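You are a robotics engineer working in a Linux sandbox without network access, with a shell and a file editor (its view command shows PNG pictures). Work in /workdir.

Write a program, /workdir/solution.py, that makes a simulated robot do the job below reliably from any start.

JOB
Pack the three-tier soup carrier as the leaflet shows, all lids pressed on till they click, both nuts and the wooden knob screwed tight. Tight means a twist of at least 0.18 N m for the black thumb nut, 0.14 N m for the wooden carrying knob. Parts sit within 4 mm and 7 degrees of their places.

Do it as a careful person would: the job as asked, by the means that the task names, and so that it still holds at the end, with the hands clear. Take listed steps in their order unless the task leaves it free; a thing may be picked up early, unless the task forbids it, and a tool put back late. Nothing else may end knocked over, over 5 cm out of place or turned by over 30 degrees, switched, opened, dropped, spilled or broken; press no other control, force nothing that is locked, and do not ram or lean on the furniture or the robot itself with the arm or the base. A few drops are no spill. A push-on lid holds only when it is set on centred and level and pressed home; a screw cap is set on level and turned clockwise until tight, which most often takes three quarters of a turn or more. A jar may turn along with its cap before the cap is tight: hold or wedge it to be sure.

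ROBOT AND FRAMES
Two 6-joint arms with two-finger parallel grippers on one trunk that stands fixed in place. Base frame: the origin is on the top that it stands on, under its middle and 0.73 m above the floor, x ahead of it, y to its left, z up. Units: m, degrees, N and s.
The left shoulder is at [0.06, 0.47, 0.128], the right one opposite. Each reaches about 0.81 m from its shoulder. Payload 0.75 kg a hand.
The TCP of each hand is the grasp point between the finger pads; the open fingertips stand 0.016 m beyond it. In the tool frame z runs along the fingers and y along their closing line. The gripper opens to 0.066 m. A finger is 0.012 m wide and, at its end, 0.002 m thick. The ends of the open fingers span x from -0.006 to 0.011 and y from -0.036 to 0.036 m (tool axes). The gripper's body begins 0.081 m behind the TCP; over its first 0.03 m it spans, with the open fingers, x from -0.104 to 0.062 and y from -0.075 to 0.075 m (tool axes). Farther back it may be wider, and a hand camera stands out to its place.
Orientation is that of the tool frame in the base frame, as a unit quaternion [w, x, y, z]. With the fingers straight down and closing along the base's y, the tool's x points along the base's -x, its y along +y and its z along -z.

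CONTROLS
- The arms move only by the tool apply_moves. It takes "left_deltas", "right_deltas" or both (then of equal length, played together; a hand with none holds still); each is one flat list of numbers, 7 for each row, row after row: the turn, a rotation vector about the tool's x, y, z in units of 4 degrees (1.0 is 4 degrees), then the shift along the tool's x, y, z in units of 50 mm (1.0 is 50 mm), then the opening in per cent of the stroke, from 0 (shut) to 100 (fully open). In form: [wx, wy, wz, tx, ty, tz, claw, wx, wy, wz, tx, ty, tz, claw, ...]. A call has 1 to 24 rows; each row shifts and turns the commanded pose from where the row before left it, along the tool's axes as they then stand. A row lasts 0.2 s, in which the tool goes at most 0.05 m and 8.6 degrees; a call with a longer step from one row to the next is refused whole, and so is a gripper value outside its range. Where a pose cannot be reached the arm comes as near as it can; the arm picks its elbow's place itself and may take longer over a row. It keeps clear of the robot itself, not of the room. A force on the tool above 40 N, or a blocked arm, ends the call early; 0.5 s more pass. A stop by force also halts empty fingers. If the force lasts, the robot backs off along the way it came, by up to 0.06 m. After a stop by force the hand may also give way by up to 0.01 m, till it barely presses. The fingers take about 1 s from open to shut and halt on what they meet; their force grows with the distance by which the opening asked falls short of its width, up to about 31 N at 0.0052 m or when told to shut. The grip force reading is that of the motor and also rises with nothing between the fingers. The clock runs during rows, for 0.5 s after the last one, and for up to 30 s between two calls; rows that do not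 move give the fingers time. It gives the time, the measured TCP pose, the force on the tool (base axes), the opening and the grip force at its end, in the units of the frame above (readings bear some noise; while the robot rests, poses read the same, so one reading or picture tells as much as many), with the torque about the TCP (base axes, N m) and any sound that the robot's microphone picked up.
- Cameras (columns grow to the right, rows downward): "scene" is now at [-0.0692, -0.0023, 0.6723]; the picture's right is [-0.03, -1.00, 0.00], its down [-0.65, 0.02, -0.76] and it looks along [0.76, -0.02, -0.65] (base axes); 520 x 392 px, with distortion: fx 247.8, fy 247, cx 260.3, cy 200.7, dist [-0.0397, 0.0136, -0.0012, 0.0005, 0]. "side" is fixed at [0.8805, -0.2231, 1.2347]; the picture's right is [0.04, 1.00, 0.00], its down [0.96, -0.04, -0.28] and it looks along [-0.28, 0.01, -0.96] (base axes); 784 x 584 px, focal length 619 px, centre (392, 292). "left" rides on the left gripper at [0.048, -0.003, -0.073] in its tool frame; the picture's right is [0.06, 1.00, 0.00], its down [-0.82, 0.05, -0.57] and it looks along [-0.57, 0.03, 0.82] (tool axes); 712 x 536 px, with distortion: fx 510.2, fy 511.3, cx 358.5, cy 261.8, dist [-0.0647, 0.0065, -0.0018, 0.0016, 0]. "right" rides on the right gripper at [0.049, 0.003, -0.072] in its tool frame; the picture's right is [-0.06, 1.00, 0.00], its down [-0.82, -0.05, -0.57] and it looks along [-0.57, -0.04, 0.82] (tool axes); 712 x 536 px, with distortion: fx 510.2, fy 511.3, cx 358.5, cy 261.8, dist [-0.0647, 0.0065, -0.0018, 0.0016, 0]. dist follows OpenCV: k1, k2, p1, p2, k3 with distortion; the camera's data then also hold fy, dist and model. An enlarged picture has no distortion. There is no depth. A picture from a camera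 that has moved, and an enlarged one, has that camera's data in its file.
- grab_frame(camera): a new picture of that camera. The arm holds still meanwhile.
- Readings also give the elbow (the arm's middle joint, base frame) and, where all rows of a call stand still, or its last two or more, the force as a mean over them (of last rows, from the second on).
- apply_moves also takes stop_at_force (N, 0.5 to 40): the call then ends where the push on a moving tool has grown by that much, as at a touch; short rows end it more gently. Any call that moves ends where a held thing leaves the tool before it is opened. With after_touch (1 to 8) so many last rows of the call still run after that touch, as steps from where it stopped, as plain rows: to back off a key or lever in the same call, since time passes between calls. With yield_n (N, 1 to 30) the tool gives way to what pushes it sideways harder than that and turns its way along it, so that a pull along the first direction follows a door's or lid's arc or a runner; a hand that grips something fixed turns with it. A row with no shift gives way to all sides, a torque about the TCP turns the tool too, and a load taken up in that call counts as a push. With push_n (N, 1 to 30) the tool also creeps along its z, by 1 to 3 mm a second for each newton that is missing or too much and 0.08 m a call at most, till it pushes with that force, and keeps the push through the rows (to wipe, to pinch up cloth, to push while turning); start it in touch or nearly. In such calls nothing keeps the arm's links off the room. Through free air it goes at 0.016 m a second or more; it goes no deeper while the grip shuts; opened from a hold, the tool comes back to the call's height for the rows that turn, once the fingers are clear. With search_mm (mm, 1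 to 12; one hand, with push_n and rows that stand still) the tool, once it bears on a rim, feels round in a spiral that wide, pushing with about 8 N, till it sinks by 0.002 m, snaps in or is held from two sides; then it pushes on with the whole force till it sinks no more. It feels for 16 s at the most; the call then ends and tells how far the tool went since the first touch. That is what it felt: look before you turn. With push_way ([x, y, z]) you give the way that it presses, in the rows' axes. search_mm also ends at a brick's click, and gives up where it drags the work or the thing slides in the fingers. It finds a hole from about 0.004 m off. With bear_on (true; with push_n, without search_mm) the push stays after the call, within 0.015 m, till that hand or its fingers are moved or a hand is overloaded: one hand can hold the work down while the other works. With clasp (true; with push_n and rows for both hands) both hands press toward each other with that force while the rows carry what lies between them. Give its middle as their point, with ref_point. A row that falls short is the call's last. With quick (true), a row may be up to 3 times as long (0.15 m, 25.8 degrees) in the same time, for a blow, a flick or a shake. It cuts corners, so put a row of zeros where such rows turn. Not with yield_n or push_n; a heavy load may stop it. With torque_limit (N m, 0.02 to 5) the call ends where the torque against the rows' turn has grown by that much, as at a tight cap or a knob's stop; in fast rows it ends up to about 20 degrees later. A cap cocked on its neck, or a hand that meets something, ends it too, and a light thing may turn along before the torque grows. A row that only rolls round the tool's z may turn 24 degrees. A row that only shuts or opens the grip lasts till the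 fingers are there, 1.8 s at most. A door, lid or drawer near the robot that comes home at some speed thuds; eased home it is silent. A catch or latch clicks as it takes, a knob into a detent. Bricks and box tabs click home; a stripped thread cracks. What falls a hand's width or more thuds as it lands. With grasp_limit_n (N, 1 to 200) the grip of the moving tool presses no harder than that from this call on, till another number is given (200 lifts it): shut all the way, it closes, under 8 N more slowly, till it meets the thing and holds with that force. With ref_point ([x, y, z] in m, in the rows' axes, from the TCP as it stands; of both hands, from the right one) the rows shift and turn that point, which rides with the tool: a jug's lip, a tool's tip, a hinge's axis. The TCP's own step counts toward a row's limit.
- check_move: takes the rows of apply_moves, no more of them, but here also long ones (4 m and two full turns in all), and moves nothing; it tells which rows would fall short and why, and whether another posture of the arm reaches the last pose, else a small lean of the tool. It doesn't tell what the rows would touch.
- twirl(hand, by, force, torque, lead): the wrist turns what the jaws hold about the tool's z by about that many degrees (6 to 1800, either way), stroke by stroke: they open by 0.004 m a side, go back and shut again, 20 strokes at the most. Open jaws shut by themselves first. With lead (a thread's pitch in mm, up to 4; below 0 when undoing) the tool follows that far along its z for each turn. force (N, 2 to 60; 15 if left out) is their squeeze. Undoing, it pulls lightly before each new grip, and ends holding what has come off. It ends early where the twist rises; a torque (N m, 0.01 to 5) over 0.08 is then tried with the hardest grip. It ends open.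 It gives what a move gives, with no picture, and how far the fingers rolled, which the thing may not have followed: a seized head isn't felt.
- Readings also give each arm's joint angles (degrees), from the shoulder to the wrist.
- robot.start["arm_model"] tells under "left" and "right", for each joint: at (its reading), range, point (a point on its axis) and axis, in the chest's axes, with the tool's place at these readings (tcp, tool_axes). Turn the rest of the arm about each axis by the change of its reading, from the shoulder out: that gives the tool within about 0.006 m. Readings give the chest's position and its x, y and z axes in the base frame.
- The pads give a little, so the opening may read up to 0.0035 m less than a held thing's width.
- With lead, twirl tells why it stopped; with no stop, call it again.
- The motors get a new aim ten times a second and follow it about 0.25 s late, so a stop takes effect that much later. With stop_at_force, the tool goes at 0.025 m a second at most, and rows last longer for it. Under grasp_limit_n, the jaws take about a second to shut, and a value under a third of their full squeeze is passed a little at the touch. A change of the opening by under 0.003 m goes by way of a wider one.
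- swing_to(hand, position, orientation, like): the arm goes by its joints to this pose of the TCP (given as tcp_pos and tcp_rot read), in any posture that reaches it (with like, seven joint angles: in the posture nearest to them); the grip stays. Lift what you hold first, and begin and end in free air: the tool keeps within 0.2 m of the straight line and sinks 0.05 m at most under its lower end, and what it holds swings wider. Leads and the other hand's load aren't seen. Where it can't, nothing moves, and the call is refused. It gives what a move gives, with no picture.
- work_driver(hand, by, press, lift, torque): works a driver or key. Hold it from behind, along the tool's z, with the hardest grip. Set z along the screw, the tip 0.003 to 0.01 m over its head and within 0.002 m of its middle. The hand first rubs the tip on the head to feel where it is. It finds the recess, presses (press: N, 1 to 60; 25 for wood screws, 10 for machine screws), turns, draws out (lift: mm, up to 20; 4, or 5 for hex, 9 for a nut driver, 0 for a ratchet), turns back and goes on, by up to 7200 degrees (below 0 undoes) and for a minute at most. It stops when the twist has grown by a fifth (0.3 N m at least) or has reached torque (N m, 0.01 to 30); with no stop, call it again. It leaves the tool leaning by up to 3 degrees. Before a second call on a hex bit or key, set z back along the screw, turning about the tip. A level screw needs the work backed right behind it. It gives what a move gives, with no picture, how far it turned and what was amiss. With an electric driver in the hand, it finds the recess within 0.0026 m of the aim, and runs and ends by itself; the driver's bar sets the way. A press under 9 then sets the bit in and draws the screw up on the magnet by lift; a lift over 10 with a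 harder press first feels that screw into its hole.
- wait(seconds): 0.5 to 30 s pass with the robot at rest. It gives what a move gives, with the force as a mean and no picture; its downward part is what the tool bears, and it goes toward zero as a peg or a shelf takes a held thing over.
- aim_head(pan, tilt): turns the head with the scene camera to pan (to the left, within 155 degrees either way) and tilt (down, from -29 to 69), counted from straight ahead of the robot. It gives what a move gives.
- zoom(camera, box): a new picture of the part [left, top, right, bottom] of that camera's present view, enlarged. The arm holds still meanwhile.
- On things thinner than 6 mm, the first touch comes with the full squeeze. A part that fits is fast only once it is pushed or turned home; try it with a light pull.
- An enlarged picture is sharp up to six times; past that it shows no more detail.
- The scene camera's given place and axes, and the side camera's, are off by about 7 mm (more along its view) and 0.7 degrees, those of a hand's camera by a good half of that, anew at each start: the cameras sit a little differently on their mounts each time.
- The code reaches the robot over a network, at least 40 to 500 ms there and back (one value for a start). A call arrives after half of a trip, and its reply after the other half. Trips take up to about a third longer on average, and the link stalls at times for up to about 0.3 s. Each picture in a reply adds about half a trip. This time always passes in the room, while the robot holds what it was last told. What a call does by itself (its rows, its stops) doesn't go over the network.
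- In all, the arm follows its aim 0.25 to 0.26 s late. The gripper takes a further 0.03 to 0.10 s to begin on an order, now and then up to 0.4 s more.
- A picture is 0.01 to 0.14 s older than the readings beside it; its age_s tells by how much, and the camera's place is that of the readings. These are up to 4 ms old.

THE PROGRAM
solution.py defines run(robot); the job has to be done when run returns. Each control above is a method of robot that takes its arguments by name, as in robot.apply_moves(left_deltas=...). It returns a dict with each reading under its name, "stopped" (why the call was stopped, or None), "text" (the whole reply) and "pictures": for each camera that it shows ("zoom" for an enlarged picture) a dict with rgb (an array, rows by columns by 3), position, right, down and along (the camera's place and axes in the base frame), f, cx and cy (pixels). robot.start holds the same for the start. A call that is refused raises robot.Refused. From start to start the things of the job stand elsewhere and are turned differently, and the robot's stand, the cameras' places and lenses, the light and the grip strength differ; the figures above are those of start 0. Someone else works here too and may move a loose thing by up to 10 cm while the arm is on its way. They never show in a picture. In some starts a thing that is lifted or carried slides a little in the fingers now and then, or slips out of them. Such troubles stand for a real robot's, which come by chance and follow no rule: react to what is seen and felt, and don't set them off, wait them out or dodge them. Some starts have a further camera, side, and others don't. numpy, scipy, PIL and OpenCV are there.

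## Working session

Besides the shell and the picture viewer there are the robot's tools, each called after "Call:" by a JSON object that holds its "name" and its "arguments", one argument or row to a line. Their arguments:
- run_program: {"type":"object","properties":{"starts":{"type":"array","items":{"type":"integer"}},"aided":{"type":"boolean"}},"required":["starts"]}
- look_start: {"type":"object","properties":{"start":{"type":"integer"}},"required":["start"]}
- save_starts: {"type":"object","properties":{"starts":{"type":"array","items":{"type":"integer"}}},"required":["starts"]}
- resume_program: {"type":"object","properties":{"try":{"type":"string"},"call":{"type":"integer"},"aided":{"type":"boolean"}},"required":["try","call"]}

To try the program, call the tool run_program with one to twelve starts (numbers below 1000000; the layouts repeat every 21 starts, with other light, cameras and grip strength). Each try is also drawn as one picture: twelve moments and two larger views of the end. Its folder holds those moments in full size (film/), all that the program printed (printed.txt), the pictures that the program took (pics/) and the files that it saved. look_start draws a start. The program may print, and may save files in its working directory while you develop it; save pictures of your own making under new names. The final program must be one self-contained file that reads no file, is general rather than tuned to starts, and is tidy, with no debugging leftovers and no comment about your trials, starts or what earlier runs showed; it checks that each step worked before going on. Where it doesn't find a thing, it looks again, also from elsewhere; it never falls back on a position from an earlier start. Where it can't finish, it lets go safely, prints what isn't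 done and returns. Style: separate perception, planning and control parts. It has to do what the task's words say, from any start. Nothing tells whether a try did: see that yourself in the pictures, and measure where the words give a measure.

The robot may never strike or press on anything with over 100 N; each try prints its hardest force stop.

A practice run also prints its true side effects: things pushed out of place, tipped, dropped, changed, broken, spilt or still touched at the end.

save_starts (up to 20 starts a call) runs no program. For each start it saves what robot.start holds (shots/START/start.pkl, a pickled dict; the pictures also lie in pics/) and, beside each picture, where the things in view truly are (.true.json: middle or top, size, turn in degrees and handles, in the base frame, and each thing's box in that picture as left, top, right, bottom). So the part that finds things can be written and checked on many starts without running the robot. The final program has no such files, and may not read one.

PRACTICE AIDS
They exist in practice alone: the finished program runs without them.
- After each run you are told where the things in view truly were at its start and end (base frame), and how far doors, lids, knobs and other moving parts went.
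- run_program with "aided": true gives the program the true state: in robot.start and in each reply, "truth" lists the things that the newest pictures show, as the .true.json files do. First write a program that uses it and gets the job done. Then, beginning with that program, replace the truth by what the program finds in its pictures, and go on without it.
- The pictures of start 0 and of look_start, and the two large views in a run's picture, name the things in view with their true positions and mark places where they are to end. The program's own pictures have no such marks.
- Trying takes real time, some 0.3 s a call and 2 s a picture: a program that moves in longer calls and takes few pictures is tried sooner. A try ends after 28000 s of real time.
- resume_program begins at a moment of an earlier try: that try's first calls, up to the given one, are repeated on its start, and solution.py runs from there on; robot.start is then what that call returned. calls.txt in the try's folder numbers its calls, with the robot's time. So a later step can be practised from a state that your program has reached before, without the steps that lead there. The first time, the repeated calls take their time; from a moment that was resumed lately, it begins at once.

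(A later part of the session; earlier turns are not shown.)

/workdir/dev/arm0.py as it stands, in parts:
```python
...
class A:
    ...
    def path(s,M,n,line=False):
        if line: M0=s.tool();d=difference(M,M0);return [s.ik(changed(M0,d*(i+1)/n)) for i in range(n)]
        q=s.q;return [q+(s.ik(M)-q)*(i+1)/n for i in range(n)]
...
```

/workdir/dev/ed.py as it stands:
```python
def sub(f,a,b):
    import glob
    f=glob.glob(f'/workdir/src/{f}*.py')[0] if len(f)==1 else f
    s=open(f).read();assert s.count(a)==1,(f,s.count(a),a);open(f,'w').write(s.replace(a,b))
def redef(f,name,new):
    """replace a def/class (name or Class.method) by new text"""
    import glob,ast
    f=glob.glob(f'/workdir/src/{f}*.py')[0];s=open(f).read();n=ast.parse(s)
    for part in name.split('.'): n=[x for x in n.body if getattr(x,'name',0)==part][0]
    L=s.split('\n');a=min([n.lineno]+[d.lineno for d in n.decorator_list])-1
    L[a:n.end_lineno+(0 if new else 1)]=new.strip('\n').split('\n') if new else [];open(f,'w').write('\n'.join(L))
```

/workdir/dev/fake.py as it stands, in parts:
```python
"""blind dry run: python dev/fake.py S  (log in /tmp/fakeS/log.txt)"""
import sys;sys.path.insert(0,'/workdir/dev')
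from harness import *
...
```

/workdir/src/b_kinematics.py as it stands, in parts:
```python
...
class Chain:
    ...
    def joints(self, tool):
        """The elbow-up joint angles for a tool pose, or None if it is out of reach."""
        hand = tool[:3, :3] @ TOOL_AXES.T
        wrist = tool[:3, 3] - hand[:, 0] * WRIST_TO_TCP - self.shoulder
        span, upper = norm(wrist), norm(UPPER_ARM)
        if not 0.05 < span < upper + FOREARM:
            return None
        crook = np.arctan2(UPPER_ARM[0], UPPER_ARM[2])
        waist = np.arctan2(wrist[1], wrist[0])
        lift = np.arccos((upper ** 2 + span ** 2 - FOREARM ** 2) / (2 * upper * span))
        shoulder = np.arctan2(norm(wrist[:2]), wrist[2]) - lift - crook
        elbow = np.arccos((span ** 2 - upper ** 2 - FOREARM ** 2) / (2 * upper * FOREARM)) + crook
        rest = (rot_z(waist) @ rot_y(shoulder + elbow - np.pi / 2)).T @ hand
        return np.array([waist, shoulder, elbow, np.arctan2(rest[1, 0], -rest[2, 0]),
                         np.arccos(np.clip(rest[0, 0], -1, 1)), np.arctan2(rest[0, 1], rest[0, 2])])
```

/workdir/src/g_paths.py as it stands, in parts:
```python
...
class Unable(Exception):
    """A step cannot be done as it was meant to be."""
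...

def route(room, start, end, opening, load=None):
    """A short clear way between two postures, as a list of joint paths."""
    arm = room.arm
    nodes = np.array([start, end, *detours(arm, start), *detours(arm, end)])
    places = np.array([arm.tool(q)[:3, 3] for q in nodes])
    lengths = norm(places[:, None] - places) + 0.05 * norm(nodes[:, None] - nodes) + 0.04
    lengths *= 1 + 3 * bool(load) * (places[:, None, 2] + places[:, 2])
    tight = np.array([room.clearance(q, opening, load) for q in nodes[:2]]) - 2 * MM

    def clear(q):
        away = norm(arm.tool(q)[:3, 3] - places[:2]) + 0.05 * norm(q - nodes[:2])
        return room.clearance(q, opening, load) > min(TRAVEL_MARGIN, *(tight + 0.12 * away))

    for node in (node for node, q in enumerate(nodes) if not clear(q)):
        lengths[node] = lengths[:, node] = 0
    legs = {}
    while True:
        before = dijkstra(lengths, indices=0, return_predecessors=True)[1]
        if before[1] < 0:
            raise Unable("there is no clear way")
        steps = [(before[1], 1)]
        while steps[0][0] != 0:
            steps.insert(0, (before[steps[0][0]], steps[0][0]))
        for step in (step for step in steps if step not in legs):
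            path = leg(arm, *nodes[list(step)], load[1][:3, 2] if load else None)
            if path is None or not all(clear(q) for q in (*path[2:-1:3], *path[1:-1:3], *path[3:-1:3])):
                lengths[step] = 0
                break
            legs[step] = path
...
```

```bash
cd /workdir && python - <<'E'
import sys;sys.path.insert(0,'/workdir/dev')
from ed import *
sub('g','''def route(room, start, end, opening, load=None):
    """A short clear way between two postures, as a list of joint paths."""''','''def route(room, start, end, opening, load):
    """A short way between two postures, as a list of joint paths, with the widest margin that there is room for."""
    for margin in TRAVEL_MARGIN * np.array([1, 0.6, 0.3]):
        if paths := route_with_margin(room, start, end, opening, load, margin):
            return paths
    raise Unable("there is no clear way")


def route_with_margin(room, start, end, opening, load, margin):''')
sub('g','> min(TRAVEL_MARGIN, *(tight','> min(margin, *(tight')
sub('g','''            raise Unable("there is no clear way")
        steps''','''            return None
        steps''')
E
(python dev/fake.py 1 3 | tail -22 > /tmp/a.txt & python dev/fake.py 0 5| tail -22; wait; cat /tmp/a.txt); grep MOVE /tmp/fake0/log.txt | tail -n +14
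```

```text
  SEAT knob [ 0.4  0.8  0.0  0.0  0.0 -0.0]
0 calls 371 sim 1001 cpu 36 moves 24 []
  SEAT blue tin [-1.1  0.7  0.0  0.0  0.0  0.0]
  SEAT roll [-0.9 -1.1  0.0  0.0  0.0  0.0]
  SEAT roll [-0.5 -1.6  0.0  0.0  0.0 -0.0]
  SEAT roll [-0.9 -1.1  0.0  0.0  0.0  0.0]
  SEAT roll [-1.1 -1.1  0.0  0.0  0.0 -0.0]
  SEAT green tin [-0.6 -0.7  0.0  0.0  0.0 -0.0]
  SEAT pot [-0.5 -0.5  0.0  0.0  0.0 -0.0]
  SEAT pot [-0.2 -0.7  0.0  0.0  0.0  0.0]
  SEAT pot lid [-0.2 -0.0  0.0  0.0  0.0 -0.0]
  SEAT pot lid [-0.4  0.2  0.0  0.0  0.0  0.0]
  SEAT phial [-0.5  0.8  0.0  0.0  0.0 -0.0]
  SEAT phial [-0.7 -0.7  0.0  0.0  0.0  0.0]
  SEAT red tin [-0.2  0.4  0.0  0.0  0.0 -0.0]
  SEAT steel lid [-0.0 -0.2  0.0  0.0  0.0 -0.0]
  SEAT yoke [-0.1  0.1  0.0  0.0  0.0  0.0]
  SEAT nut [ 0.3 -0.7  0.0  0.0  0.0  0.0]
  SEAT nut [ 0.3 -0.5  0.0  0.0  0.0 -0.0]
  SEAT spoon [-1.0 -0.6  0.0  0.0  0.0  0.0]
  SEAT knob [ 0.5 -0.5  0.0  0.0  0.0 -0.0]
5 calls 356 sim 946 cpu 28 moves 23 []
  SEAT knob [ 0.3 -0.5  0.0  0.0  0.0 -0.0]
1 calls 332 sim 896 cpu 32 moves 22 []
  SEAT blue tin [ 0.1 -0.1  0.0  0.0  0.0  0.0]
  SEAT roll [-0.8 -1.3  0.0  0.0  0.0 -0.0]
  SEAT roll [-1.1 -1.1  0.0  0.0  0.0  0.0]
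  SEAT roll [-0.9 -1.1  0.0  0.0  0.0  0.0]
  SEAT roll [-1.0 -1.2  0.0  0.0  0.0 -0.0]
  SEAT green tin [-0.3 -0.9  0.0  0.0  0.0  0.0]
  SEAT pot [-0.3 -0.6  0.0  0.0  0.0  0.0]
  SEAT pot [-0.1 -0.8  0.0  0.0  0.0 -0.0]
  SEAT pot lid [ 0.1 -0.2  0.0  0.0  0.0  0.0]
  SEAT pot lid [-0.0 -0.1  0.0  0.0  0.0  0.0]
  SEAT phial [ 0.0 -0.1  0.0  0.0  0.0 -0.0]
  SEAT phial [-0.1 -0.1  0.0  0.0  0.0 -0.0]
  SEAT red tin [-0.2  0.4  0.0  0.0  0.0  0.0]
  SEAT steel lid [ 0.0 -0.1  0.0  0.0  0.0  0.0]
  SEAT yoke [0.2 0.3 0.0 0.0 0.0 0.0]
  SEAT nut [0.5 0.7 0.0 0.0 0.0 0.0]
  SEAT nut [ 0.3 -0.5  0.0  0.0  0.0  0.0]
  SEAT spoon [-0.1  0.0  0.0  0.0  0.0 -0.0]
  SEAT knob [ 0.6 -0.4  0.0  0.0  0.0 -0.0]
3 calls 367 sim 973 cpu 32 moves 24 []
213 579s MOVE phial left pitch 10 at [0.6 0.0 42.9] cost 0.1/8.2 [512.6 231.3 9.0] tilt 0 -> [383.3 59.7 0.0] rest
226 615s MOVE phial right pitch 20 at [-0.9 0.0 43.7] cost 1.4/6.0 [383.3 59.8 0.0] tilt 0 -> [359.8 -111.3 60.0] SEAT
240 659s MOVE phial left pitch 30 at [-2.3 0.0 44.0] cost 0.8/8.3 [674.5 189.8 8.6] tilt 1 -> [544.7 29.9 0.0] rest
253 697s MOVE phial right pitch 45 at [-4.2 0.0 43.5] cost 0.7/5.1 [544.6 29.8 0.0] tilt 0 -> [427.7 -72.9 60.0] SEAT
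269 740s MOVE red tin left pitch 40 at [-3.6 58.7 51.3] cost 0.4/3.2 [380.3 341.7 8.7] tilt 0 -> [393.7 -92.1 100.0] SEAT
288 789s MOVE steel lid left pitch 38 at [-3.3 0.0 27.9] cost 0.3/2.8 [567.2 360.0 9.0] tilt 0 -> [393.4 -91.7 145.0] SEAT
301 822s MOVE yoke left pitch 30 at [24.3 -0.0 16.0] cost 0.2/2.8 [474.1 134.7 17.9] tilt 0 -> [394.2 -91.0 170.0] SEAT
315 855s MOVE nut left pitch 30 at [-2.3 0.0 21.0] cost 0.5/3.2 [609.3 235.8 9.1] tilt 0 -> [357.8 -26.6 174.2] SEAT
328 889s MOVE nut left pitch 57 at [-5.6 0.0 19.2] cost 1.0/5.3 [676.3 270.7 9.1] tilt 0 -> [430.6 -155.5 174.2] SEAT
343 926s MOVE spoon left pitch 38 at [-3.3 0.0 147.9] cost 0.3/3.9 [554.4 208.9 9.0] tilt 1 -> [458.5 -54.7 12.0] SEAT
356 960s MOVE knob right pitch 57 at [-5.6 0.0 29.2] cost 2.6/5.6 [688.4 -44.1 -0.1] tilt 0 -> [394.1 -91.0 174.2] SEAT
```

Call:
{"name": "run_program", "arguments": {
  "starts": [0]
}}

```text
start 0: the program ran to its end; ended at 170 s after 56 calls; force stops 0; side effects: none; picture: runs/016_start0/film.png
truly, at the start (base frame, m): carrier frame middle [0.51, -0.05, 0.093], turned 90.0 degrees; blue tin middle [0.445, -0.41, 0.034], turned 90.0 degrees; green tin middle [0.63, -0.45, 0.034], turned -112.0 degrees; red soup tin middle [0.372, 0.348, 0.034], turned -65.0 degrees; mini roll middle [0.371, -0.11, 0.015], turned -133.0 degrees; mini roll middle [0.441, -0.202, 0.024], turned 17.0 degrees; mini roll middle [0.715, -0.258, 0.015], turned 21.0 degrees; mini roll middle [0.326, -0.276, 0.015], turned 127.0 degrees; chutney pot middle [0.582, -0.276, 0.024], turned -179.0 degrees; oil phial middle [0.667, 0.199, 0.028], turned 148.0 degrees; chutney pot middle [0.555, -0.204, 0.024], turned 90.0 degrees; oil phial middle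 [0.505, 0.239, 0.028], turned 171.0 degrees; carrier yoke middle [0.467, 0.143, 0.026], turned 180.0 degrees; carrier spoon middle [0.544, 0.217, 0.083], turned 90.0 degrees; chutney lid middle [0.664, -0.118, 0.008], turned 25.0 degrees; chutney lid middle [0.64, -0.203, 0.017], turned 90.0 degrees
truly, at the end (base frame, m): carrier frame middle [0.51, -0.05, 0.093], turned 90.0 degrees; blue tin middle [0.445, -0.41, 0.034], turned 90.0 degrees; green tin middle [0.63, -0.45, 0.034], turned -112.0 degrees; red soup tin middle [0.372, 0.348, 0.034], turned -65.0 degrees; mini roll middle [0.387, -0.056, 0.015], turned -134.0 degrees; mini roll middle [0.441, -0.202, 0.024], turned 17.0 degrees; mini roll middle [0.715, -0.258, 0.015], turned 21.0 degrees; mini roll middle [0.326, -0.276, 0.015], turned 127.0 degrees; chutney pot middle [0.582, -0.276, 0.024], turned -179.0 degrees; oil phial middle [0.667, 0.199, 0.028], turned 148.0 degrees; chutney pot middle [0.555, -0.204, 0.024], turned 90.0 degrees; oil phial middle [0.505, 0.239, 0.028], turned 171.0 degrees; carrier yoke middle [0.467, 0.143, 0.026], turned 180.0 degrees; carrier spoon middle [0.544, 0.217, 0.083], turned 90.0 degrees; chutney lid middle [0.664, -0.118, 0.008], turned 25.0 degrees; chutney lid middle [0.64, -0.203, 0.017], turned 90.0 degrees
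                              ~~~~~~~~~^^
  File "/workdir/runs/016_start0/src/l_job.py", line 52, in run
    self.go_on()
    ~~~~~~~~~~^^
  File "/workdir/runs/016_start0/src/l_job.py", line 60, in go_on
    self.shift(plan_move(world, thing, plan.finishes[thing.kind], plan.reserved))
    ~~~~~~~~~~^^^^^^^^^^^^^^^^^^^^^^^^^^^^^^^^^^^^^^^^^^^^^^^^^^^^^^^^^^^^^^^^^^^
  File "/workdir/runs/016_start0/src/l_job.py", line 13, in shift
    hand = worker.take(move)
  File "/workdir/dev/harness.py", line 44, in f
    r=o(*a,**k)
  File "/workdir/runs/016_start0/src/k_skills.py", line 53, in take
    raise Unable(f"the {thing.name} is not where it was")
g_paths.Unable: the roll is not where it was
```

```bash
cd /workdir; cat $(ls -d runs/* | tail -1)/log.txt | cut -c1-200
```

```text
54 141s MARK surveyed cpu 48
54 141s missing []
54 141s MOVE roll right pitch 10 at [0.6 0.0 23.9] cost 0.1/6.0 [376.2 -116.7 -0.0] tilt 0 -> [500.7 -283.6 9.0] rest
56 170s     see right roll BAD q0.01 v1.00 s0.1 [-0.1 0.0 -0.0 -0.0 0.0 -0.0] +1
56 170s UNABLE the roll is not where it was ['go_on', 'shift', 'f', 'take']
56 170s Traceback (most recent call last):
  File "/workdir/dev/harness.py", line 79, in main
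    else: S.robot=Spy(robot);S.job=Job(S.robot);S.job.run()
                                                ~~~~~~~~~^^
  File "/workdir/runs/016_start0/src/l_job.py", line 52, in run
    self.go_on()
    ~~~~~~~~~~^^
  File "/workdir/runs/016_start0/src/l_job.py", line 60, in go_on
    self.shift(plan_move(world, thing, plan.finishes[thing.kind], plan.reserved))
    ~~~~~~~~~~^^^^^^^^^^^^^^^^^^^^^^^^^^^^^^^^^^^^^^^^^^^^^^^^^^^^^^^^^^^^^^^^^^^
  File "/workdir/runs/016_start0/src/l_job.py", line 13, in shift
    hand = worker.take(move)
  File "/workdir/dev/harness.py", line 44, in f
    r=o(*a,**k)
  File "/workdir/runs/016_start0/src/k_skills.py", line 53, in take
    raise Unable(f"the {thing.name} is not where it was")
g_paths.Unable: the roll is not where it was
```

```bash
cd /workdir; wc -l src/*.py dev/*.py; cat solution.py
```

```text
   317 src/a_geometry.py
   108 src/b_kinematics.py
   104 src/c_parts.py
   320 src/d_vision.py
   182 src/e_belief.py
   264 src/f_world.py
   155 src/g_paths.py
   345 src/h_grips.py
   174 src/i_control.py
    95 src/j_looking.py
   116 src/k_skills.py
    78 src/l_job.py
    30 dev/anchor.py
    39 dev/arm0.py
    91 dev/bun.py
    16 dev/cal1.py
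    30 dev/cal2.py
    24 dev/cal3.py
    21 dev/colours.py
    29 dev/crop.py
    36 dev/dims.py
    37 dev/dims2.py
    11 dev/ed.py
    34 dev/exp_servo.py
    34 dev/exp_survey.py
    37 dev/fake.py
    17 dev/feas.py
    20 dev/fing.py
    25 dev/fing2.py
    14 dev/fing3.py
    31 dev/fing4.py
    80 dev/harness.py
    26 dev/hough.py
    77 dev/k0.py
    20 dev/kick.py
    46 dev/off.py
    24 dev/off2.py
    22 dev/off3.py
    15 dev/ortho.py
     5 dev/ov.py
    24 dev/shp.py
    14 dev/srv.py
     8 dev/st.py
    24 dev/stair.py
    17 dev/stn.py
    12 dev/stn2.py
     9 dev/stn3.py
     6 dev/tr.py
    12 dev/tri.py
    87 dev/vis.py
  3362 total
import sys;sys.path.insert(0,'/workdir/dev')
from harness import *
o=Job.mark
def m(j,n):
    o(j,n)
    if len(j.parts)>=3: raise Exception('enough')
Job.mark=m
def run(robot): main(robot)
```

```bash
cd /workdir; cat src/a_geometry.py src/b_kinematics.py src/c_parts.py
```

```text
"""Packs the three-tier soup carrier.

The file has five parts: geometry, perception, planning, control and the job.
Lengths are in metres and angles in radians; shapes are drawn in millimetres.
A pose is a 4 x 4 matrix, and a small change of one is (shift, turn) in base axes.
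"""
import collections
import contextlib
import copy
import itertools

import cv2
import numpy as np
from scipy.sparse.csgraph import dijkstra
from scipy.spatial import ConvexHull, cKDTree
from scipy.spatial.transform import Rotation

MM = 0.001
DEG = np.pi / 180
UP = np.array([0.0, 0.0, 1.0])
SIDES = ("left", "right")


# =============================================================================
# Geometry: poses and solids
# =============================================================================

def rank(option):
    """Options are tuples that are compared by their first item alone."""
    return option[0]


def norm(v):
    return np.sqrt(np.einsum("...i,...i", v, v))


def unit(v):
    return v / np.maximum(norm(v), 1e-12)[..., None]


def wrap(angle, period=2 * np.pi):
    return (angle + period / 2) % period - period / 2


def skew(v):
    return np.array([[0, -v[2], v[1]], [v[2], 0, -v[0]], [-v[1], v[0], 0]])


def rot_x(a):
    c, s = np.cos(a), np.sin(a)
    return np.array([[1, 0, 0], [0, c, -s], [0, s, c]])


def rot_y(a):
    c, s = np.cos(a), np.sin(a)
    return np.array([[c, 0, s], [0, 1, 0], [-s, 0, c]])


def rot_z(a):
    c, s = np.cos(a), np.sin(a)
    return np.array([[c, -s, 0], [s, c, 0], [0, 0, 1]])


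def rotation(vector):
    return cv2.Rodrigues(np.asarray(vector, float))[0]


def rotation_vector(matrix):
    return Rotation.from_matrix(matrix).as_rotvec()


def shortest_turn(a, b):
    """The rotation that takes one direction to another."""
    axis = skew(a) @ b
    return rotation(unit(axis) * np.arctan2(norm(axis), a @ b))


def make_pose(position=(0, 0, 0), axes=None):
    pose = np.eye(4)
    pose[:3, 3] = position
    if axes is not None:
        pose[:3, :3] = axes
    return pose


def inverse(pose):
    return make_pose(-pose[:3, :3].T @ pose[:3, 3], pose[:3, :3].T)


def apply(pose, points):
    return np.asarray(points, float) @ pose[:3, :3].T + pose[:3, 3]


def shifted(pose, shift):
    return make_pose(pose[:3, 3] + shift, pose[:3, :3])


def changed(pose, change):
    return make_pose(pose[:3, 3] + change[:3], rotation(change[3:]) @ pose[:3, :3])


def difference(pose, origin):
    """The change that takes origin to pose."""
    return np.r_[pose[:3, 3] - origin[:3, 3], rotation_vector(pose[:3, :3] @ origin[:3, :3].T)]


def lever(arm):
    """Maps a change of one pose to that of another, fixed to it at the end of arm."""
    matrix = np.eye(6)
    matrix[:3, 3:] = -skew(arm)
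    return matrix


def yaw_of(pose):
    return np.arctan2(pose[1, 0], pose[0, 0])


def tilt_of(pose):
    return np.arccos(np.clip(pose[2, 2], -1, 1))


def along_line(a, b, step):
    count = max(int(norm(b - a) / step), 1)
    return a + (np.arange(count)[:, None] + 0.5) / count * (b - a)


def grid(low, high, step):
    """The middles of the cells, no larger than step, that fill a box."""
    counts = np.ceil((np.array(high) - low) / step)
    return np.array(list(itertools.product(*(a + (np.arange(n) + 0.5) / n * (b - a) for a, b, n in zip(low, high, counts)))))


class Lathe:
    """A solid of revolution about z; its (radius, height) profile runs anticlockwise."""

    def __init__(self, profile, at=(0, 0)):
        self.profile = np.array(profile, float) * MM
        self.at = np.array([*at, 0.0]) * MM
        self.spans = np.roll(self.profile, -1, 0) - self.profile
        self.normals = unit(self.spans[:, ::-1] * [1, -1])
        radius, heights = self.profile[:, 0].max(), self.profile[:, 1]
        self.low = self.at + [-radius, -radius, heights.min()]
        self.high = self.at + [radius, radius, heights.max()]

    def edges(self, eye, step):
        """Yields points and tangents of the outlines and creases seen from eye."""
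        eye = eye - self.at
        reach, bearing = np.hypot(eye[0], eye[1]), np.arctan2(eye[1], eye[0])
        for i, (r, z) in enumerate(self.profile):
            before, after = self.normals[i - 1], self.normals[i]
            if r > 0:
                a = np.linspace(0, 2 * np.pi, max(int(2 * np.pi * r / step), 12), endpoint=False)
                out = reach * np.cos(a - bearing) - r
                seen = [n[0] * out + n[1] * (eye[2] - z) > 0 for n in (before, after)]
                convex = before[0] * after[1] > before[1] * after[0]
                a = a[(seen[0] ^ seen[1]) & convex | seen[0] & seen[1] & (before @ after < 0.75)]
                c, s = np.cos(a), np.sin(a)
                yield np.c_[r * c, r * s, z + 0 * a] + self.at, np.c_[-s, c, 0 * a]
            if after[0] > 0.01:
                grazing = (r - after[1] * (eye[2] - z) / after[0]) / max(reach, 1e-9)
                if abs(grazing) < 1:
                    for a in bearing + np.arccos(grazing) * np.array([1, -1]):
                        plane = np.array([[np.cos(a), np.sin(a), 0], UP])
                        start, span = self.profile[i] @ plane + self.at, self.spans[i] @ plane
                        points = along_line(start, start + span, step)
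                        yield points, np.tile(unit(span), (len(points), 1))

    def surface(self, fine, coarse):
        """Points on the surface: finely spaced on its edges, coarsely between them."""
        stations = [(*(start + span * share), coarse if share else fine) for start, span in zip(self.profile, self.spans)
                    for share in np.linspace(0, 1, int(norm(span) / coarse) + 1, endpoint=False)]
        return np.vstack([ring(r / MM, z / MM, max(int(2 * np.pi * r / step), 5)) for r, z, step in stations]) + self.at

    def hides(self, eye, points):
        """Tells for each point whether its line to the eye cuts the solid."""
        p, d = (points - self.at)[:, None], (eye - points)[:, None]
        (r, z), (dr, dz) = self.profile.T, self.spans.T
        flat = np.abs(dz) < 1e-9
        slope = dr / np.where(flat, 1, dz)
        r0, r1 = r + slope * (p[..., 2] - z), slope * d[..., 2]
        dd, pd, pp = (np.sum(u[..., :2] * v[..., :2], -1) for u, v in ((d, d), (p, d), (p, p)))
        a, b, c = dd - r1 * r1, pd - r0 * r1, pp - r0 * r0
        with np.errstate(invalid="ignore", divide="ignore"):
            t = (z - p[..., 2]) / d[..., 2]
            share = (np.sqrt(pp + t * (2 * pd + t * dd)) - r) / dr
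            cut = flat & (t > 0) & (t < 1) & (share >= 0) & (share <= 1)
            root = np.sqrt(b * b - a * c)
            for t in ((-b - root) / a, (-b + root) / a):
                share = (p[..., 2] + t * d[..., 2] - z) / dz
                cut |= ~flat & (t > 0) & (t < 1) & (share >= 0) & (share <= 1)
        return cut.any(1)

    def distance(self, points):
        """Signed distance of each point from the surface."""
        p = points - self.at
        p = np.c_[norm(p[:, :2]), p[:, 2]][:, None] - self.profile
        share = np.clip(np.sum(p * self.spans, -1) / np.sum(self.spans ** 2, -1), 0, 1)
        gaps = norm(p - share[..., None] * self.spans)
        on_axis = self.profile[:, 0] + np.abs(self.spans[:, 0]) == 0
        share = p[..., 1] / (self.spans[:, 1] + 1e-15)
        crossings = (share >= 0) & (share < 1) & (share * self.spans[:, 0] > p[..., 0])
        return gaps[:, ~on_axis].min(1) * (1 - 2 * (crossings.sum(1) % 2))


class Hull:
    """The convex solid around some corners."""

    def __init__(self, corners):
        self.corners = np.array(corners, float) * MM
        self.low, self.high = self.corners.min(0), self.corners.max(0)
        hull = ConvexHull(self.corners)
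        self.planes = np.unique(hull.equations.round(7), axis=0)
        ends, faces = [], []
        for i, (triangle, neighbours) in enumerate(zip(hull.simplices, hull.neighbors)):
            for k, j in enumerate(neighbours):
                if i < j and hull.equations[i, :3] @ hull.equations[j, :3] < 0.99999:
                    ends.append(self.corners[np.delete(triangle, k)])
                    faces.append(hull.equations[[i, j]])
        self.ends, self.faces = np.array(ends), np.array(faces)
        self.sharp = np.sum(self.faces[:, 0, :3] * self.faces[:, 1, :3], 1) < 0.75

    def edges(self, eye, step):
        seen = (self.faces @ np.r_[eye, 1] > 0).sum(1)
        for a, b in self.ends[(seen == 1) | (seen == 2) & self.sharp]:
            points = along_line(a, b, step)
            yield points, np.tile(unit(b - a), (len(points), 1))

    def surface(self, fine, coarse):
        cells = grid(self.low, self.high, coarse)
        heights = cells @ self.planes[:, :3].T + self.planes[:, 3]
        faces = cells - heights.max(1)[:, None] * self.planes[heights.argmax(1), :3]
        faces = faces[(np.abs(heights.max(1)) < 0.7 * coarse) & (self.distance(faces) < 1e-6)]
        return np.vstack([self.corners, faces, *(along_line(a, b, fine) for a, b in self.ends)])

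    def hides(self, eye, points, margin=0.0):
        start = points @ self.planes[:, :3].T + self.planes[:, 3] - margin
        rate = (eye - points) @ self.planes[:, :3].T + 1e-15
        t = -start / rate
        return np.where(rate < 0, t, 0).max(1, initial=0) < np.where(rate > 0, t, 1).min(1, initial=1)

    def distance(self, points):
        return (self.planes[:, :3] @ points.T + self.planes[:, 3:]).max(0)


class Balls:
    """Equal balls around some centres, given in metres."""

    def __init__(self, centres, radius):
        self.centres, self.radius = centres, radius
        self.low, self.high = centres.min(0) - radius, centres.max(0) + radius

    def hides(self, eye, points, margin=0.0):
        ahead = unit(points - eye) @ (self.centres - eye).T
        aside = norm(self.centres - eye) ** 2 - ahead ** 2
        between = (ahead > self.radius) & (ahead < norm(points - eye)[:, None])
        return (between & (aside < (self.radius + margin) ** 2)).any(1)

    def distance(self, points):
        return norm(points[:, None] - self.centres).min(1) - self.radius


def ring(radius, height, count=12):
    a = (np.arange(count) + 0.5) * 2 * np.pi / count
    return np.c_[radius * np.cos(a), radius * np.sin(a), height + 0 * a] * MM


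def box(xs, ys, zs):
    return Hull(list(itertools.product(xs, ys, zs)))


def tube(inner, outer, bottom, top, at=(0, 0)):
    return Lathe([(inner, bottom), (outer, bottom), (outer, top), (inner, top)], at)


class Shape:
    """A union of solids."""

    def __init__(self, *solids):
        self.solids = solids
        self.low = np.min([s.low for s in solids], 0)
        self.high = np.max([s.high for s in solids], 0)
        self.middle = (self.low + self.high) / 2
        self.radius = norm(self.high - self.low) / 2

    def edges(self, pose, eye, step):
        pieces = [e for s in self.solids for e in s.edges(apply(inverse(pose), eye), step)]
        points, tangents = (np.vstack(column) for column in zip(*pieces))
        return apply(pose, points), tangents @ pose[:3, :3].T

    def surface(self, fine, coarse):
        """Points on the solids, at most one in each cube of the fine size."""
        points = np.vstack([solid.surface(fine, coarse) for solid in self.solids])
        return points[np.unique(np.rint(points / fine * 1.5), axis=0, return_index=True)[1]]

    def hides(self, pose, eye, points, **margin):
        back = inverse(pose)
        eye, points = apply(back, eye), apply(back, points)
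        rays = unit(points - eye)
        hidden = np.zeros(len(points), bool)

        def near(thing):
            middle = (thing.low + thing.high) / 2 - eye
            size = norm(thing.high - thing.low) / 2 + 2 * sum(margin.values())
            return (middle @ middle - (rays @ middle) ** 2 < size ** 2) & ~hidden

        if near(self).any():
            for solid in self.solids:
                test = near(solid)
                if test.any():
                    hidden[test] = solid.hides(eye, points[test] - 0.6 * MM * rays[test], **margin)
        return hidden

    def distance(self, points, limit):
        """The least distance of the points from the shape, or limit if they are farther off."""
        over = np.abs(points.T - self.middle[:, None]) - (self.high - self.middle)[:, None]
        points = points[np.maximum(np.maximum(over[0], over[1]), over[2]) < limit]
        return min([limit, *(solid.distance(points).min() for solid in self.solids if len(points))])
from a_geometry import *

# -----------------------------------------------------------------------------
# The arms and the hands
# -----------------------------------------------------------------------------

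UPPER_ARM = np.array([0.05955, 0.0, 0.3])
FOREARM = 0.3
WRIST_TO_TCP = 0.19974
TOOL_AXES = rot_y(np.pi / 2)
JOINT_LOW = np.array([-120, -23, 21, -150, 8, -172]) * DEG
JOINT_HIGH = np.array([120, 68, 168, 150, 121, 172]) * DEG
SHOULDER = np.eye(6)[1]
LINK_RADIUS = 0.04
BONE_SHARES = np.vstack([np.linspace([1, 0, 0], [0, 1, 0], 7, endpoint=False), np.linspace([0, 1, 0], [0, 0, 1], 9)])
CAMERA_IN_TOOL = np.array([0.048, 0.0, -0.073])
CAMERA_PITCH = 35 * DEG
FULL_OPENING = 0.0659
TIP = np.array([0.004, 0.0, 0.0155])

# Sections through a finger: its z, its span in x, and its span in y from the tip's inner face.
FINGER_SECTIONS = ((15.5, (-1.2, 9.2), (0, 1.8)), (-33, (-19, 18.5), (4.5, 23.5)),
                   (-42, (-24, 28), (5.5, 26)), (-55, (-29, 29), (7, 27)), (-81, (-22, 22), (7, 27)))


def finger_shape(sign):
    corners = [[(x, sign * y, z) for x in xs for y in ys] for z, xs, ys in FINGER_SECTIONS]
    return Shape(Hull(np.vstack(corners[:2])), Hull(np.vstack(corners[1:])))


def slab(outline, half_width):
    return Hull([(x, y, z) for x, z in outline for y in (-half_width, half_width)])


FINGERS = {sign: finger_shape(sign) for sign in (1, -1)}
PALM = Shape(
    Hull([(x * sx, y * sy, z) for x, y, z in ((22, 75, -81), (22, 75, -112), (24, 25, -81), (33, 25, -122))
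          for sx in (1, -1) for sy in (1, -1)]),
    slab([(40, -79), (53, -70), (62, -83), (49, -92)], 12),
    slab([(-101.5, -95.7), (-63.5, -113.5), (-73, -134), (-111, -116.5)], 22),
    slab([(-25, -112), (-66, -120), (-73, -140), (-25, -150)], 16),
    box((-32, 32), (-30, 30), (-175, -120)))


def hand_solids(tool, opening):
    """The shapes of a hand, each with its pose."""
    return [(shape, tool @ make_pose([0, sign * opening / 2, 0])) for sign, shape in FINGERS.items()] + [(PALM, tool)]


class Chain:
    """The nominal kinematics of one arm, with the same joint signs on both sides."""

    def __init__(self, shoulder):
        self.shoulder = np.array(shoulder, float)

    def links(self, q):
        """The tool's pose, and a point on and the direction of each joint's axis."""
        waist = rot_z(q[0])
        upper = waist @ rot_y(q[1])
        fore = upper @ rot_y(q[2] - np.pi / 2)
        rolled = fore @ rot_x(q[3])
        hand = rolled @ rot_y(q[4])
        elbow = self.shoulder + upper @ UPPER_ARM
        wrist = elbow + fore[:, 0] * FOREARM
        tool = make_pose(wrist + hand[:, 0] * WRIST_TO_TCP, hand @ rot_x(q[5]) @ TOOL_AXES)
        points = np.array([self.shoulder, self.shoulder, elbow, wrist, wrist, wrist])
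        axes = np.array([UP, waist[:, 1], waist[:, 1], fore[:, 0], rolled[:, 1], hand[:, 0]])
        return tool, points, axes

    def tool(self, q):
        return self.links(q)[0]

    def bones(self, q):
        """Points along the upper arm and the forearm."""
        return BONE_SHARES @ self.links(q)[1][1:4]

    def jacobian(self, q):
        tool, points, axes = self.links(q)
        return np.vstack([np.cross(axes, tool[:3, 3] - points).T, axes.T])

    def weight_torques(self, q, load=None):
        """The torque of gravity on each joint; load is (mass, place in the tool frame)."""
        tool, points, axes = self.links(q)
        masses = [(0.8, 0.3 * points[1] + 0.7 * points[2], 2), (0.85, 0.4 * points[2] + 0.6 * points[3], 3),
                  (0.95, apply(tool, [-0.012, 0, -0.13]), 6)]
        if load is not None:
            masses.append((load[0], apply(tool, load[1]), 6))
        torques = np.zeros(6)
        for mass, place, count in masses:
            arms = place - points[:count]
            torques[:count] += 9.81 * mass * (arms[:, 0] * axes[:count, 1] - arms[:, 1] * axes[:count, 0])
        return torques

    def joints(self, tool):
        """The elbow-up joint angles for a tool pose, or None if it is out of reach."""
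        hand = tool[:3, :3] @ TOOL_AXES.T
        wrist = tool[:3, 3] - hand[:, 0] * WRIST_TO_TCP - self.shoulder
        span, upper = norm(wrist), norm(UPPER_ARM)
        if not 0.05 < span < upper + FOREARM:
            return None
        crook = np.arctan2(UPPER_ARM[0], UPPER_ARM[2])
        waist = np.arctan2(wrist[1], wrist[0])
        lift = np.arccos((upper ** 2 + span ** 2 - FOREARM ** 2) / (2 * upper * span))
        shoulder = np.arctan2(norm(wrist[:2]), wrist[2]) - lift - crook
        elbow = np.arccos((span ** 2 - upper ** 2 - FOREARM ** 2) / (2 * upper * FOREARM)) + crook
        rest = (rot_z(waist) @ rot_y(shoulder + elbow - np.pi / 2)).T @ hand
        return np.array([waist, shoulder, elbow, np.arctan2(rest[1, 0], -rest[2, 0]),
                         np.arccos(np.clip(rest[0, 0], -1, 1)), np.arctan2(rest[0, 1], rest[0, 2])])
from b_kinematics import *

# -----------------------------------------------------------------------------
# The kinds of things on the table, each drawn with its foot at the origin
# -----------------------------------------------------------------------------

ROD_X = 74
SOCKET_Y = -73.9
BOARD_TOP = 0.009
BOARD_HALF = np.array([0.165, 0.165])


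class Kind:
    """What things of one kind have in common.

    paints: colours, each with points of the surface that show it.
    period: the turn after which the thing looks the same; 0 if it is round.
    foot: the radius of the face that it stands on, if that is round.
    match: how well pictures must match for such a thing to count as found.
    """

    def __init__(self, name, count, solids, paints, period=0.0, foot=0.0, mass=0.02, match=0.42):
        self.name, self.count, self.period, self.foot = name, count, period, foot * MM
        self.mass, self.match = mass, match
        self.shape = Shape(*solids)
        self.paints = {colour: np.vstack(points) for colour, points in paints.items()}
        self.radius = self.shape.high[:2].max()
        self.height = self.shape.high[2]
        self.surface = self.shape.surface(self.shape.radius / 8, self.shape.radius / 6)
        self.skin = self.shape.surface(max(2.5 * MM, self.shape.radius / 45), 12 * MM)
        self.bulk = Shape(tube(0, foot + 3, -5, self.height / MM)) if foot else self.shape

    def __deepcopy__(self, memo):
        return self

    def stances(self, toppled=False):
        """The axes with which such a thing may stand, or else lie."""
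        if toppled:
            turns = np.arange(0, 2 * np.pi, 0.009 / self.shape.radius)
            return [rot_z(turn) @ rot_x(np.pi / 2) for turn in turns] + [rot_x(np.pi)]
        return [rot_z(turn) for turn in ([0] if self.foot else np.arange(0, self.period, 0.009 / self.radius))]


def tin(name, colour, fittings, mass, **paints):
    body = Lathe([(0, 0), (56, 0), (56.3, 4.4), (60, 4.4), (60, 50.1), (57.5, 50.1), (57.5, 6), (0, 6)])
    ears = [solid for x in (1, -1) for solid in (tube(7.4, 10.1, 37, 41.4, (x * ROD_X, 0)),
                                                 box((x * 59.5, x * 65), (-4, 4), (37, 41.4)))]
    paints = {colour: [ring(60, 16), ring(60, 30)], "grey": [ring(57.5, 44)], **paints}
    return Kind(name, 1, [body, *ears, *fittings], paints, np.pi, 56, mass, match=0.3)


def strip(start, end):
    return np.linspace(start, end, 8) * MM


FRAME = Kind("frame", 1, [
    Lathe([(0, 0), (85, 0), (85.8, 1), (85.8, 7), (85, 8), (0, 8)]),
    *(Lathe([(0, 8), (5.2, 8), (5.2, 170), (2.7, 170), (2.7, 187), (0, 187)], (x, 0)) for x in (ROD_X, -ROD_X)),
    box((-10, 10), (SOCKET_Y - 5.5, SOCKET_Y + 5.5), (8, 42)),
    box((-7.2, 7.2), (SOCKET_Y - 2.8, SOCKET_Y + 2.8), (41.9, 42.01))],
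    {"steel": [ring(30, 8), ring(60, 8)]}, 2 * np.pi, 85, 1.4)
BLUE_TIN = tin("blue tin", "blue", [box((-57.6, 57.6), (-1.1, 1.1), (5, 24.4)),
                                    box((-1.1, 1.1), (-57.6, 57.6), (5, 24.4))], 0.15)
GREEN_TIN = tin("green tin", "green", [*(tube(22.5, 25, 5, 10.1, (x, 0)) for x in (28, -28)),
                                       *(tube(11, 13.5, 5, 16, (0, y)) for y in (39, -39))], 0.15)
RED_TIN = tin("red tin", "red", [tube(0, 57.6, 7, 31)], 0.3, yellow=[ring(20, 31), ring(42, 31)])
STEEL_LID = Kind("steel lid", 1, [
    Lathe([(0, 0), (56, 0), (56, 5.2), (60.2, 5.2), (60.2, 7), (13.8, 7), (13.8, 24), (0, 24)])],
    {"steel": [ring(35, 7), ring(52, 7)], "black": [ring(13.8, 16), ring(7, 24)]}, foot=56, mass=0.1)
YOKE = Kind("yoke", 1, [
    box((-88, 88), (-12, 12), (0, 4.2)), tube(0, 2.7, 4.2, 17),
    *(tube(0, 4, 4.1, 4.21, (x, 0)) for x in (ROD_X, -ROD_X))],
    {"steel": [strip((-62, y, 4.2), (62, y, 4.2)) for y in (-6, 6)]}, np.pi, mass=0.08, match=0.48)
SPOON = Kind("spoon", 1, [
    box((-5.9, 5.9), (-1.5, 1.5), (0, 104)),
    Hull([(r * x * 16, y, 125 + r * z * 22.3) for x, z, _ in ring(1000, 0, 24)
          for r, y in ((1, 0), (0.7, 2.2), (0.7, -2.2))])],
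    {"grey": [strip((0, y, 115), (0, y, 138)) for y in (-2.2, 2.2)]}, np.pi, match=0.55)
POT_LID = Kind("pot lid", 2, [Lathe([(0, 0), (24.3, 0), (24.4, 13.3), (23.2, 15.1), (0, 15.1)])],
               {"orange": [ring(10, 15.1), ring(19, 15.1), ring(24.4, 8)]}, foot=24.3)
POT = Kind("pot", 2, [Lathe([(0, 0), (21, 0), (21, 29.1), (17.9, 29.1), (17.9, 20.5), (0, 20.5)])],
           {"white": [ring(21, 23), ring(19.5, 29.1)], "chutney": [ring(9, 20.5)]}, foot=21, mass=0.04)
ROLL = Kind("roll", 4, [Lathe([(0, 0), (14.6, 0), (18.5, 4.3), (19.4, 13), (17.2, 21), (12.4, 27), (0, 30)])],
            {"crust": [ring(17.2, 21), ring(12.4, 27), ring(5, 29)]}, foot=16, match=0.48)
KNOB = Kind("knob", 1, [Lathe([(0, 0), (13, 0), (17.8, 12), (18.8, 23.6), (16, 31), (9, 33.8), (0, 33.8)])],
            {"brown": [ring(18.2, 16), ring(17.4, 27.5), ring(8, 33.8)]}, foot=13)
PHIAL = Kind("phial", 2, [Lathe([(0, 0), (9, 0), (9, 26.7), (9.6, 26.7), (9.6, 37), (9, 37.7), (0, 37.7)])],
             {"yellow": [ring(9, 10), ring(9, 20)], "black": [ring(9.6, 32), ring(5, 37.7)]}, foot=9, match=0.35)
NUT = Kind("nut", 2, [Lathe([(3, 0), (13.3, 0), (14.1, 1), (14.1, 13.2), (13.2, 14.4), (3, 14.4)])],
           {"black": [ring(14.1, 7), ring(10, 14.4)]}, foot=13.5)
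PART_KINDS = (FRAME, BLUE_TIN, GREEN_TIN, RED_TIN, STEEL_LID, YOKE, SPOON, POT_LID, POT, ROLL, KNOB, PHIAL, NUT)

BOARD = Kind("board", 2, [box((-165, 165), (-165, 165), (0, 9))],
             {"wood": [strip((-150, y, 9), (150, y, 9)) for y in (-150, -75, 0, 75, 150)]}, np.pi, match=0.25)
LEAFLET = Kind("leaflet", 1, [
    slab([(0, 3), (-3.5, 1), (-147, 262), (-150.5, 260)], 210), box((-190, 0), (-210, 210), (0, 3)),
    *(Hull([(x, y + side, z) for x, z in ((-5, 3), (-180, 3), (-127, 220)) for side in (-1.5, 1.5)])
      for y in (-125, 125))],
    {"grey": [strip((x, -200, 3), (x, 200, 3)) for x in (-30, -90)]}, 2 * np.pi, match=0.25)
HOLDER = Kind("spoon holder", 1, [box((-10, 10), (-5.5, 5.5), (0, 34))],
              {"brown": [strip((-7, y, 6), (7, y, 28)) for y in (-5.5, 5.5)]}, np.pi)
HELD_SPOON = Kind("spoon holder", 1, [*HOLDER.shape.solids, *SPOON.shape.solids],
                  {colour: [points] for kind in (HOLDER, SPOON) for colour, points in kind.paints.items()},
                  np.pi, match=0.3)
```

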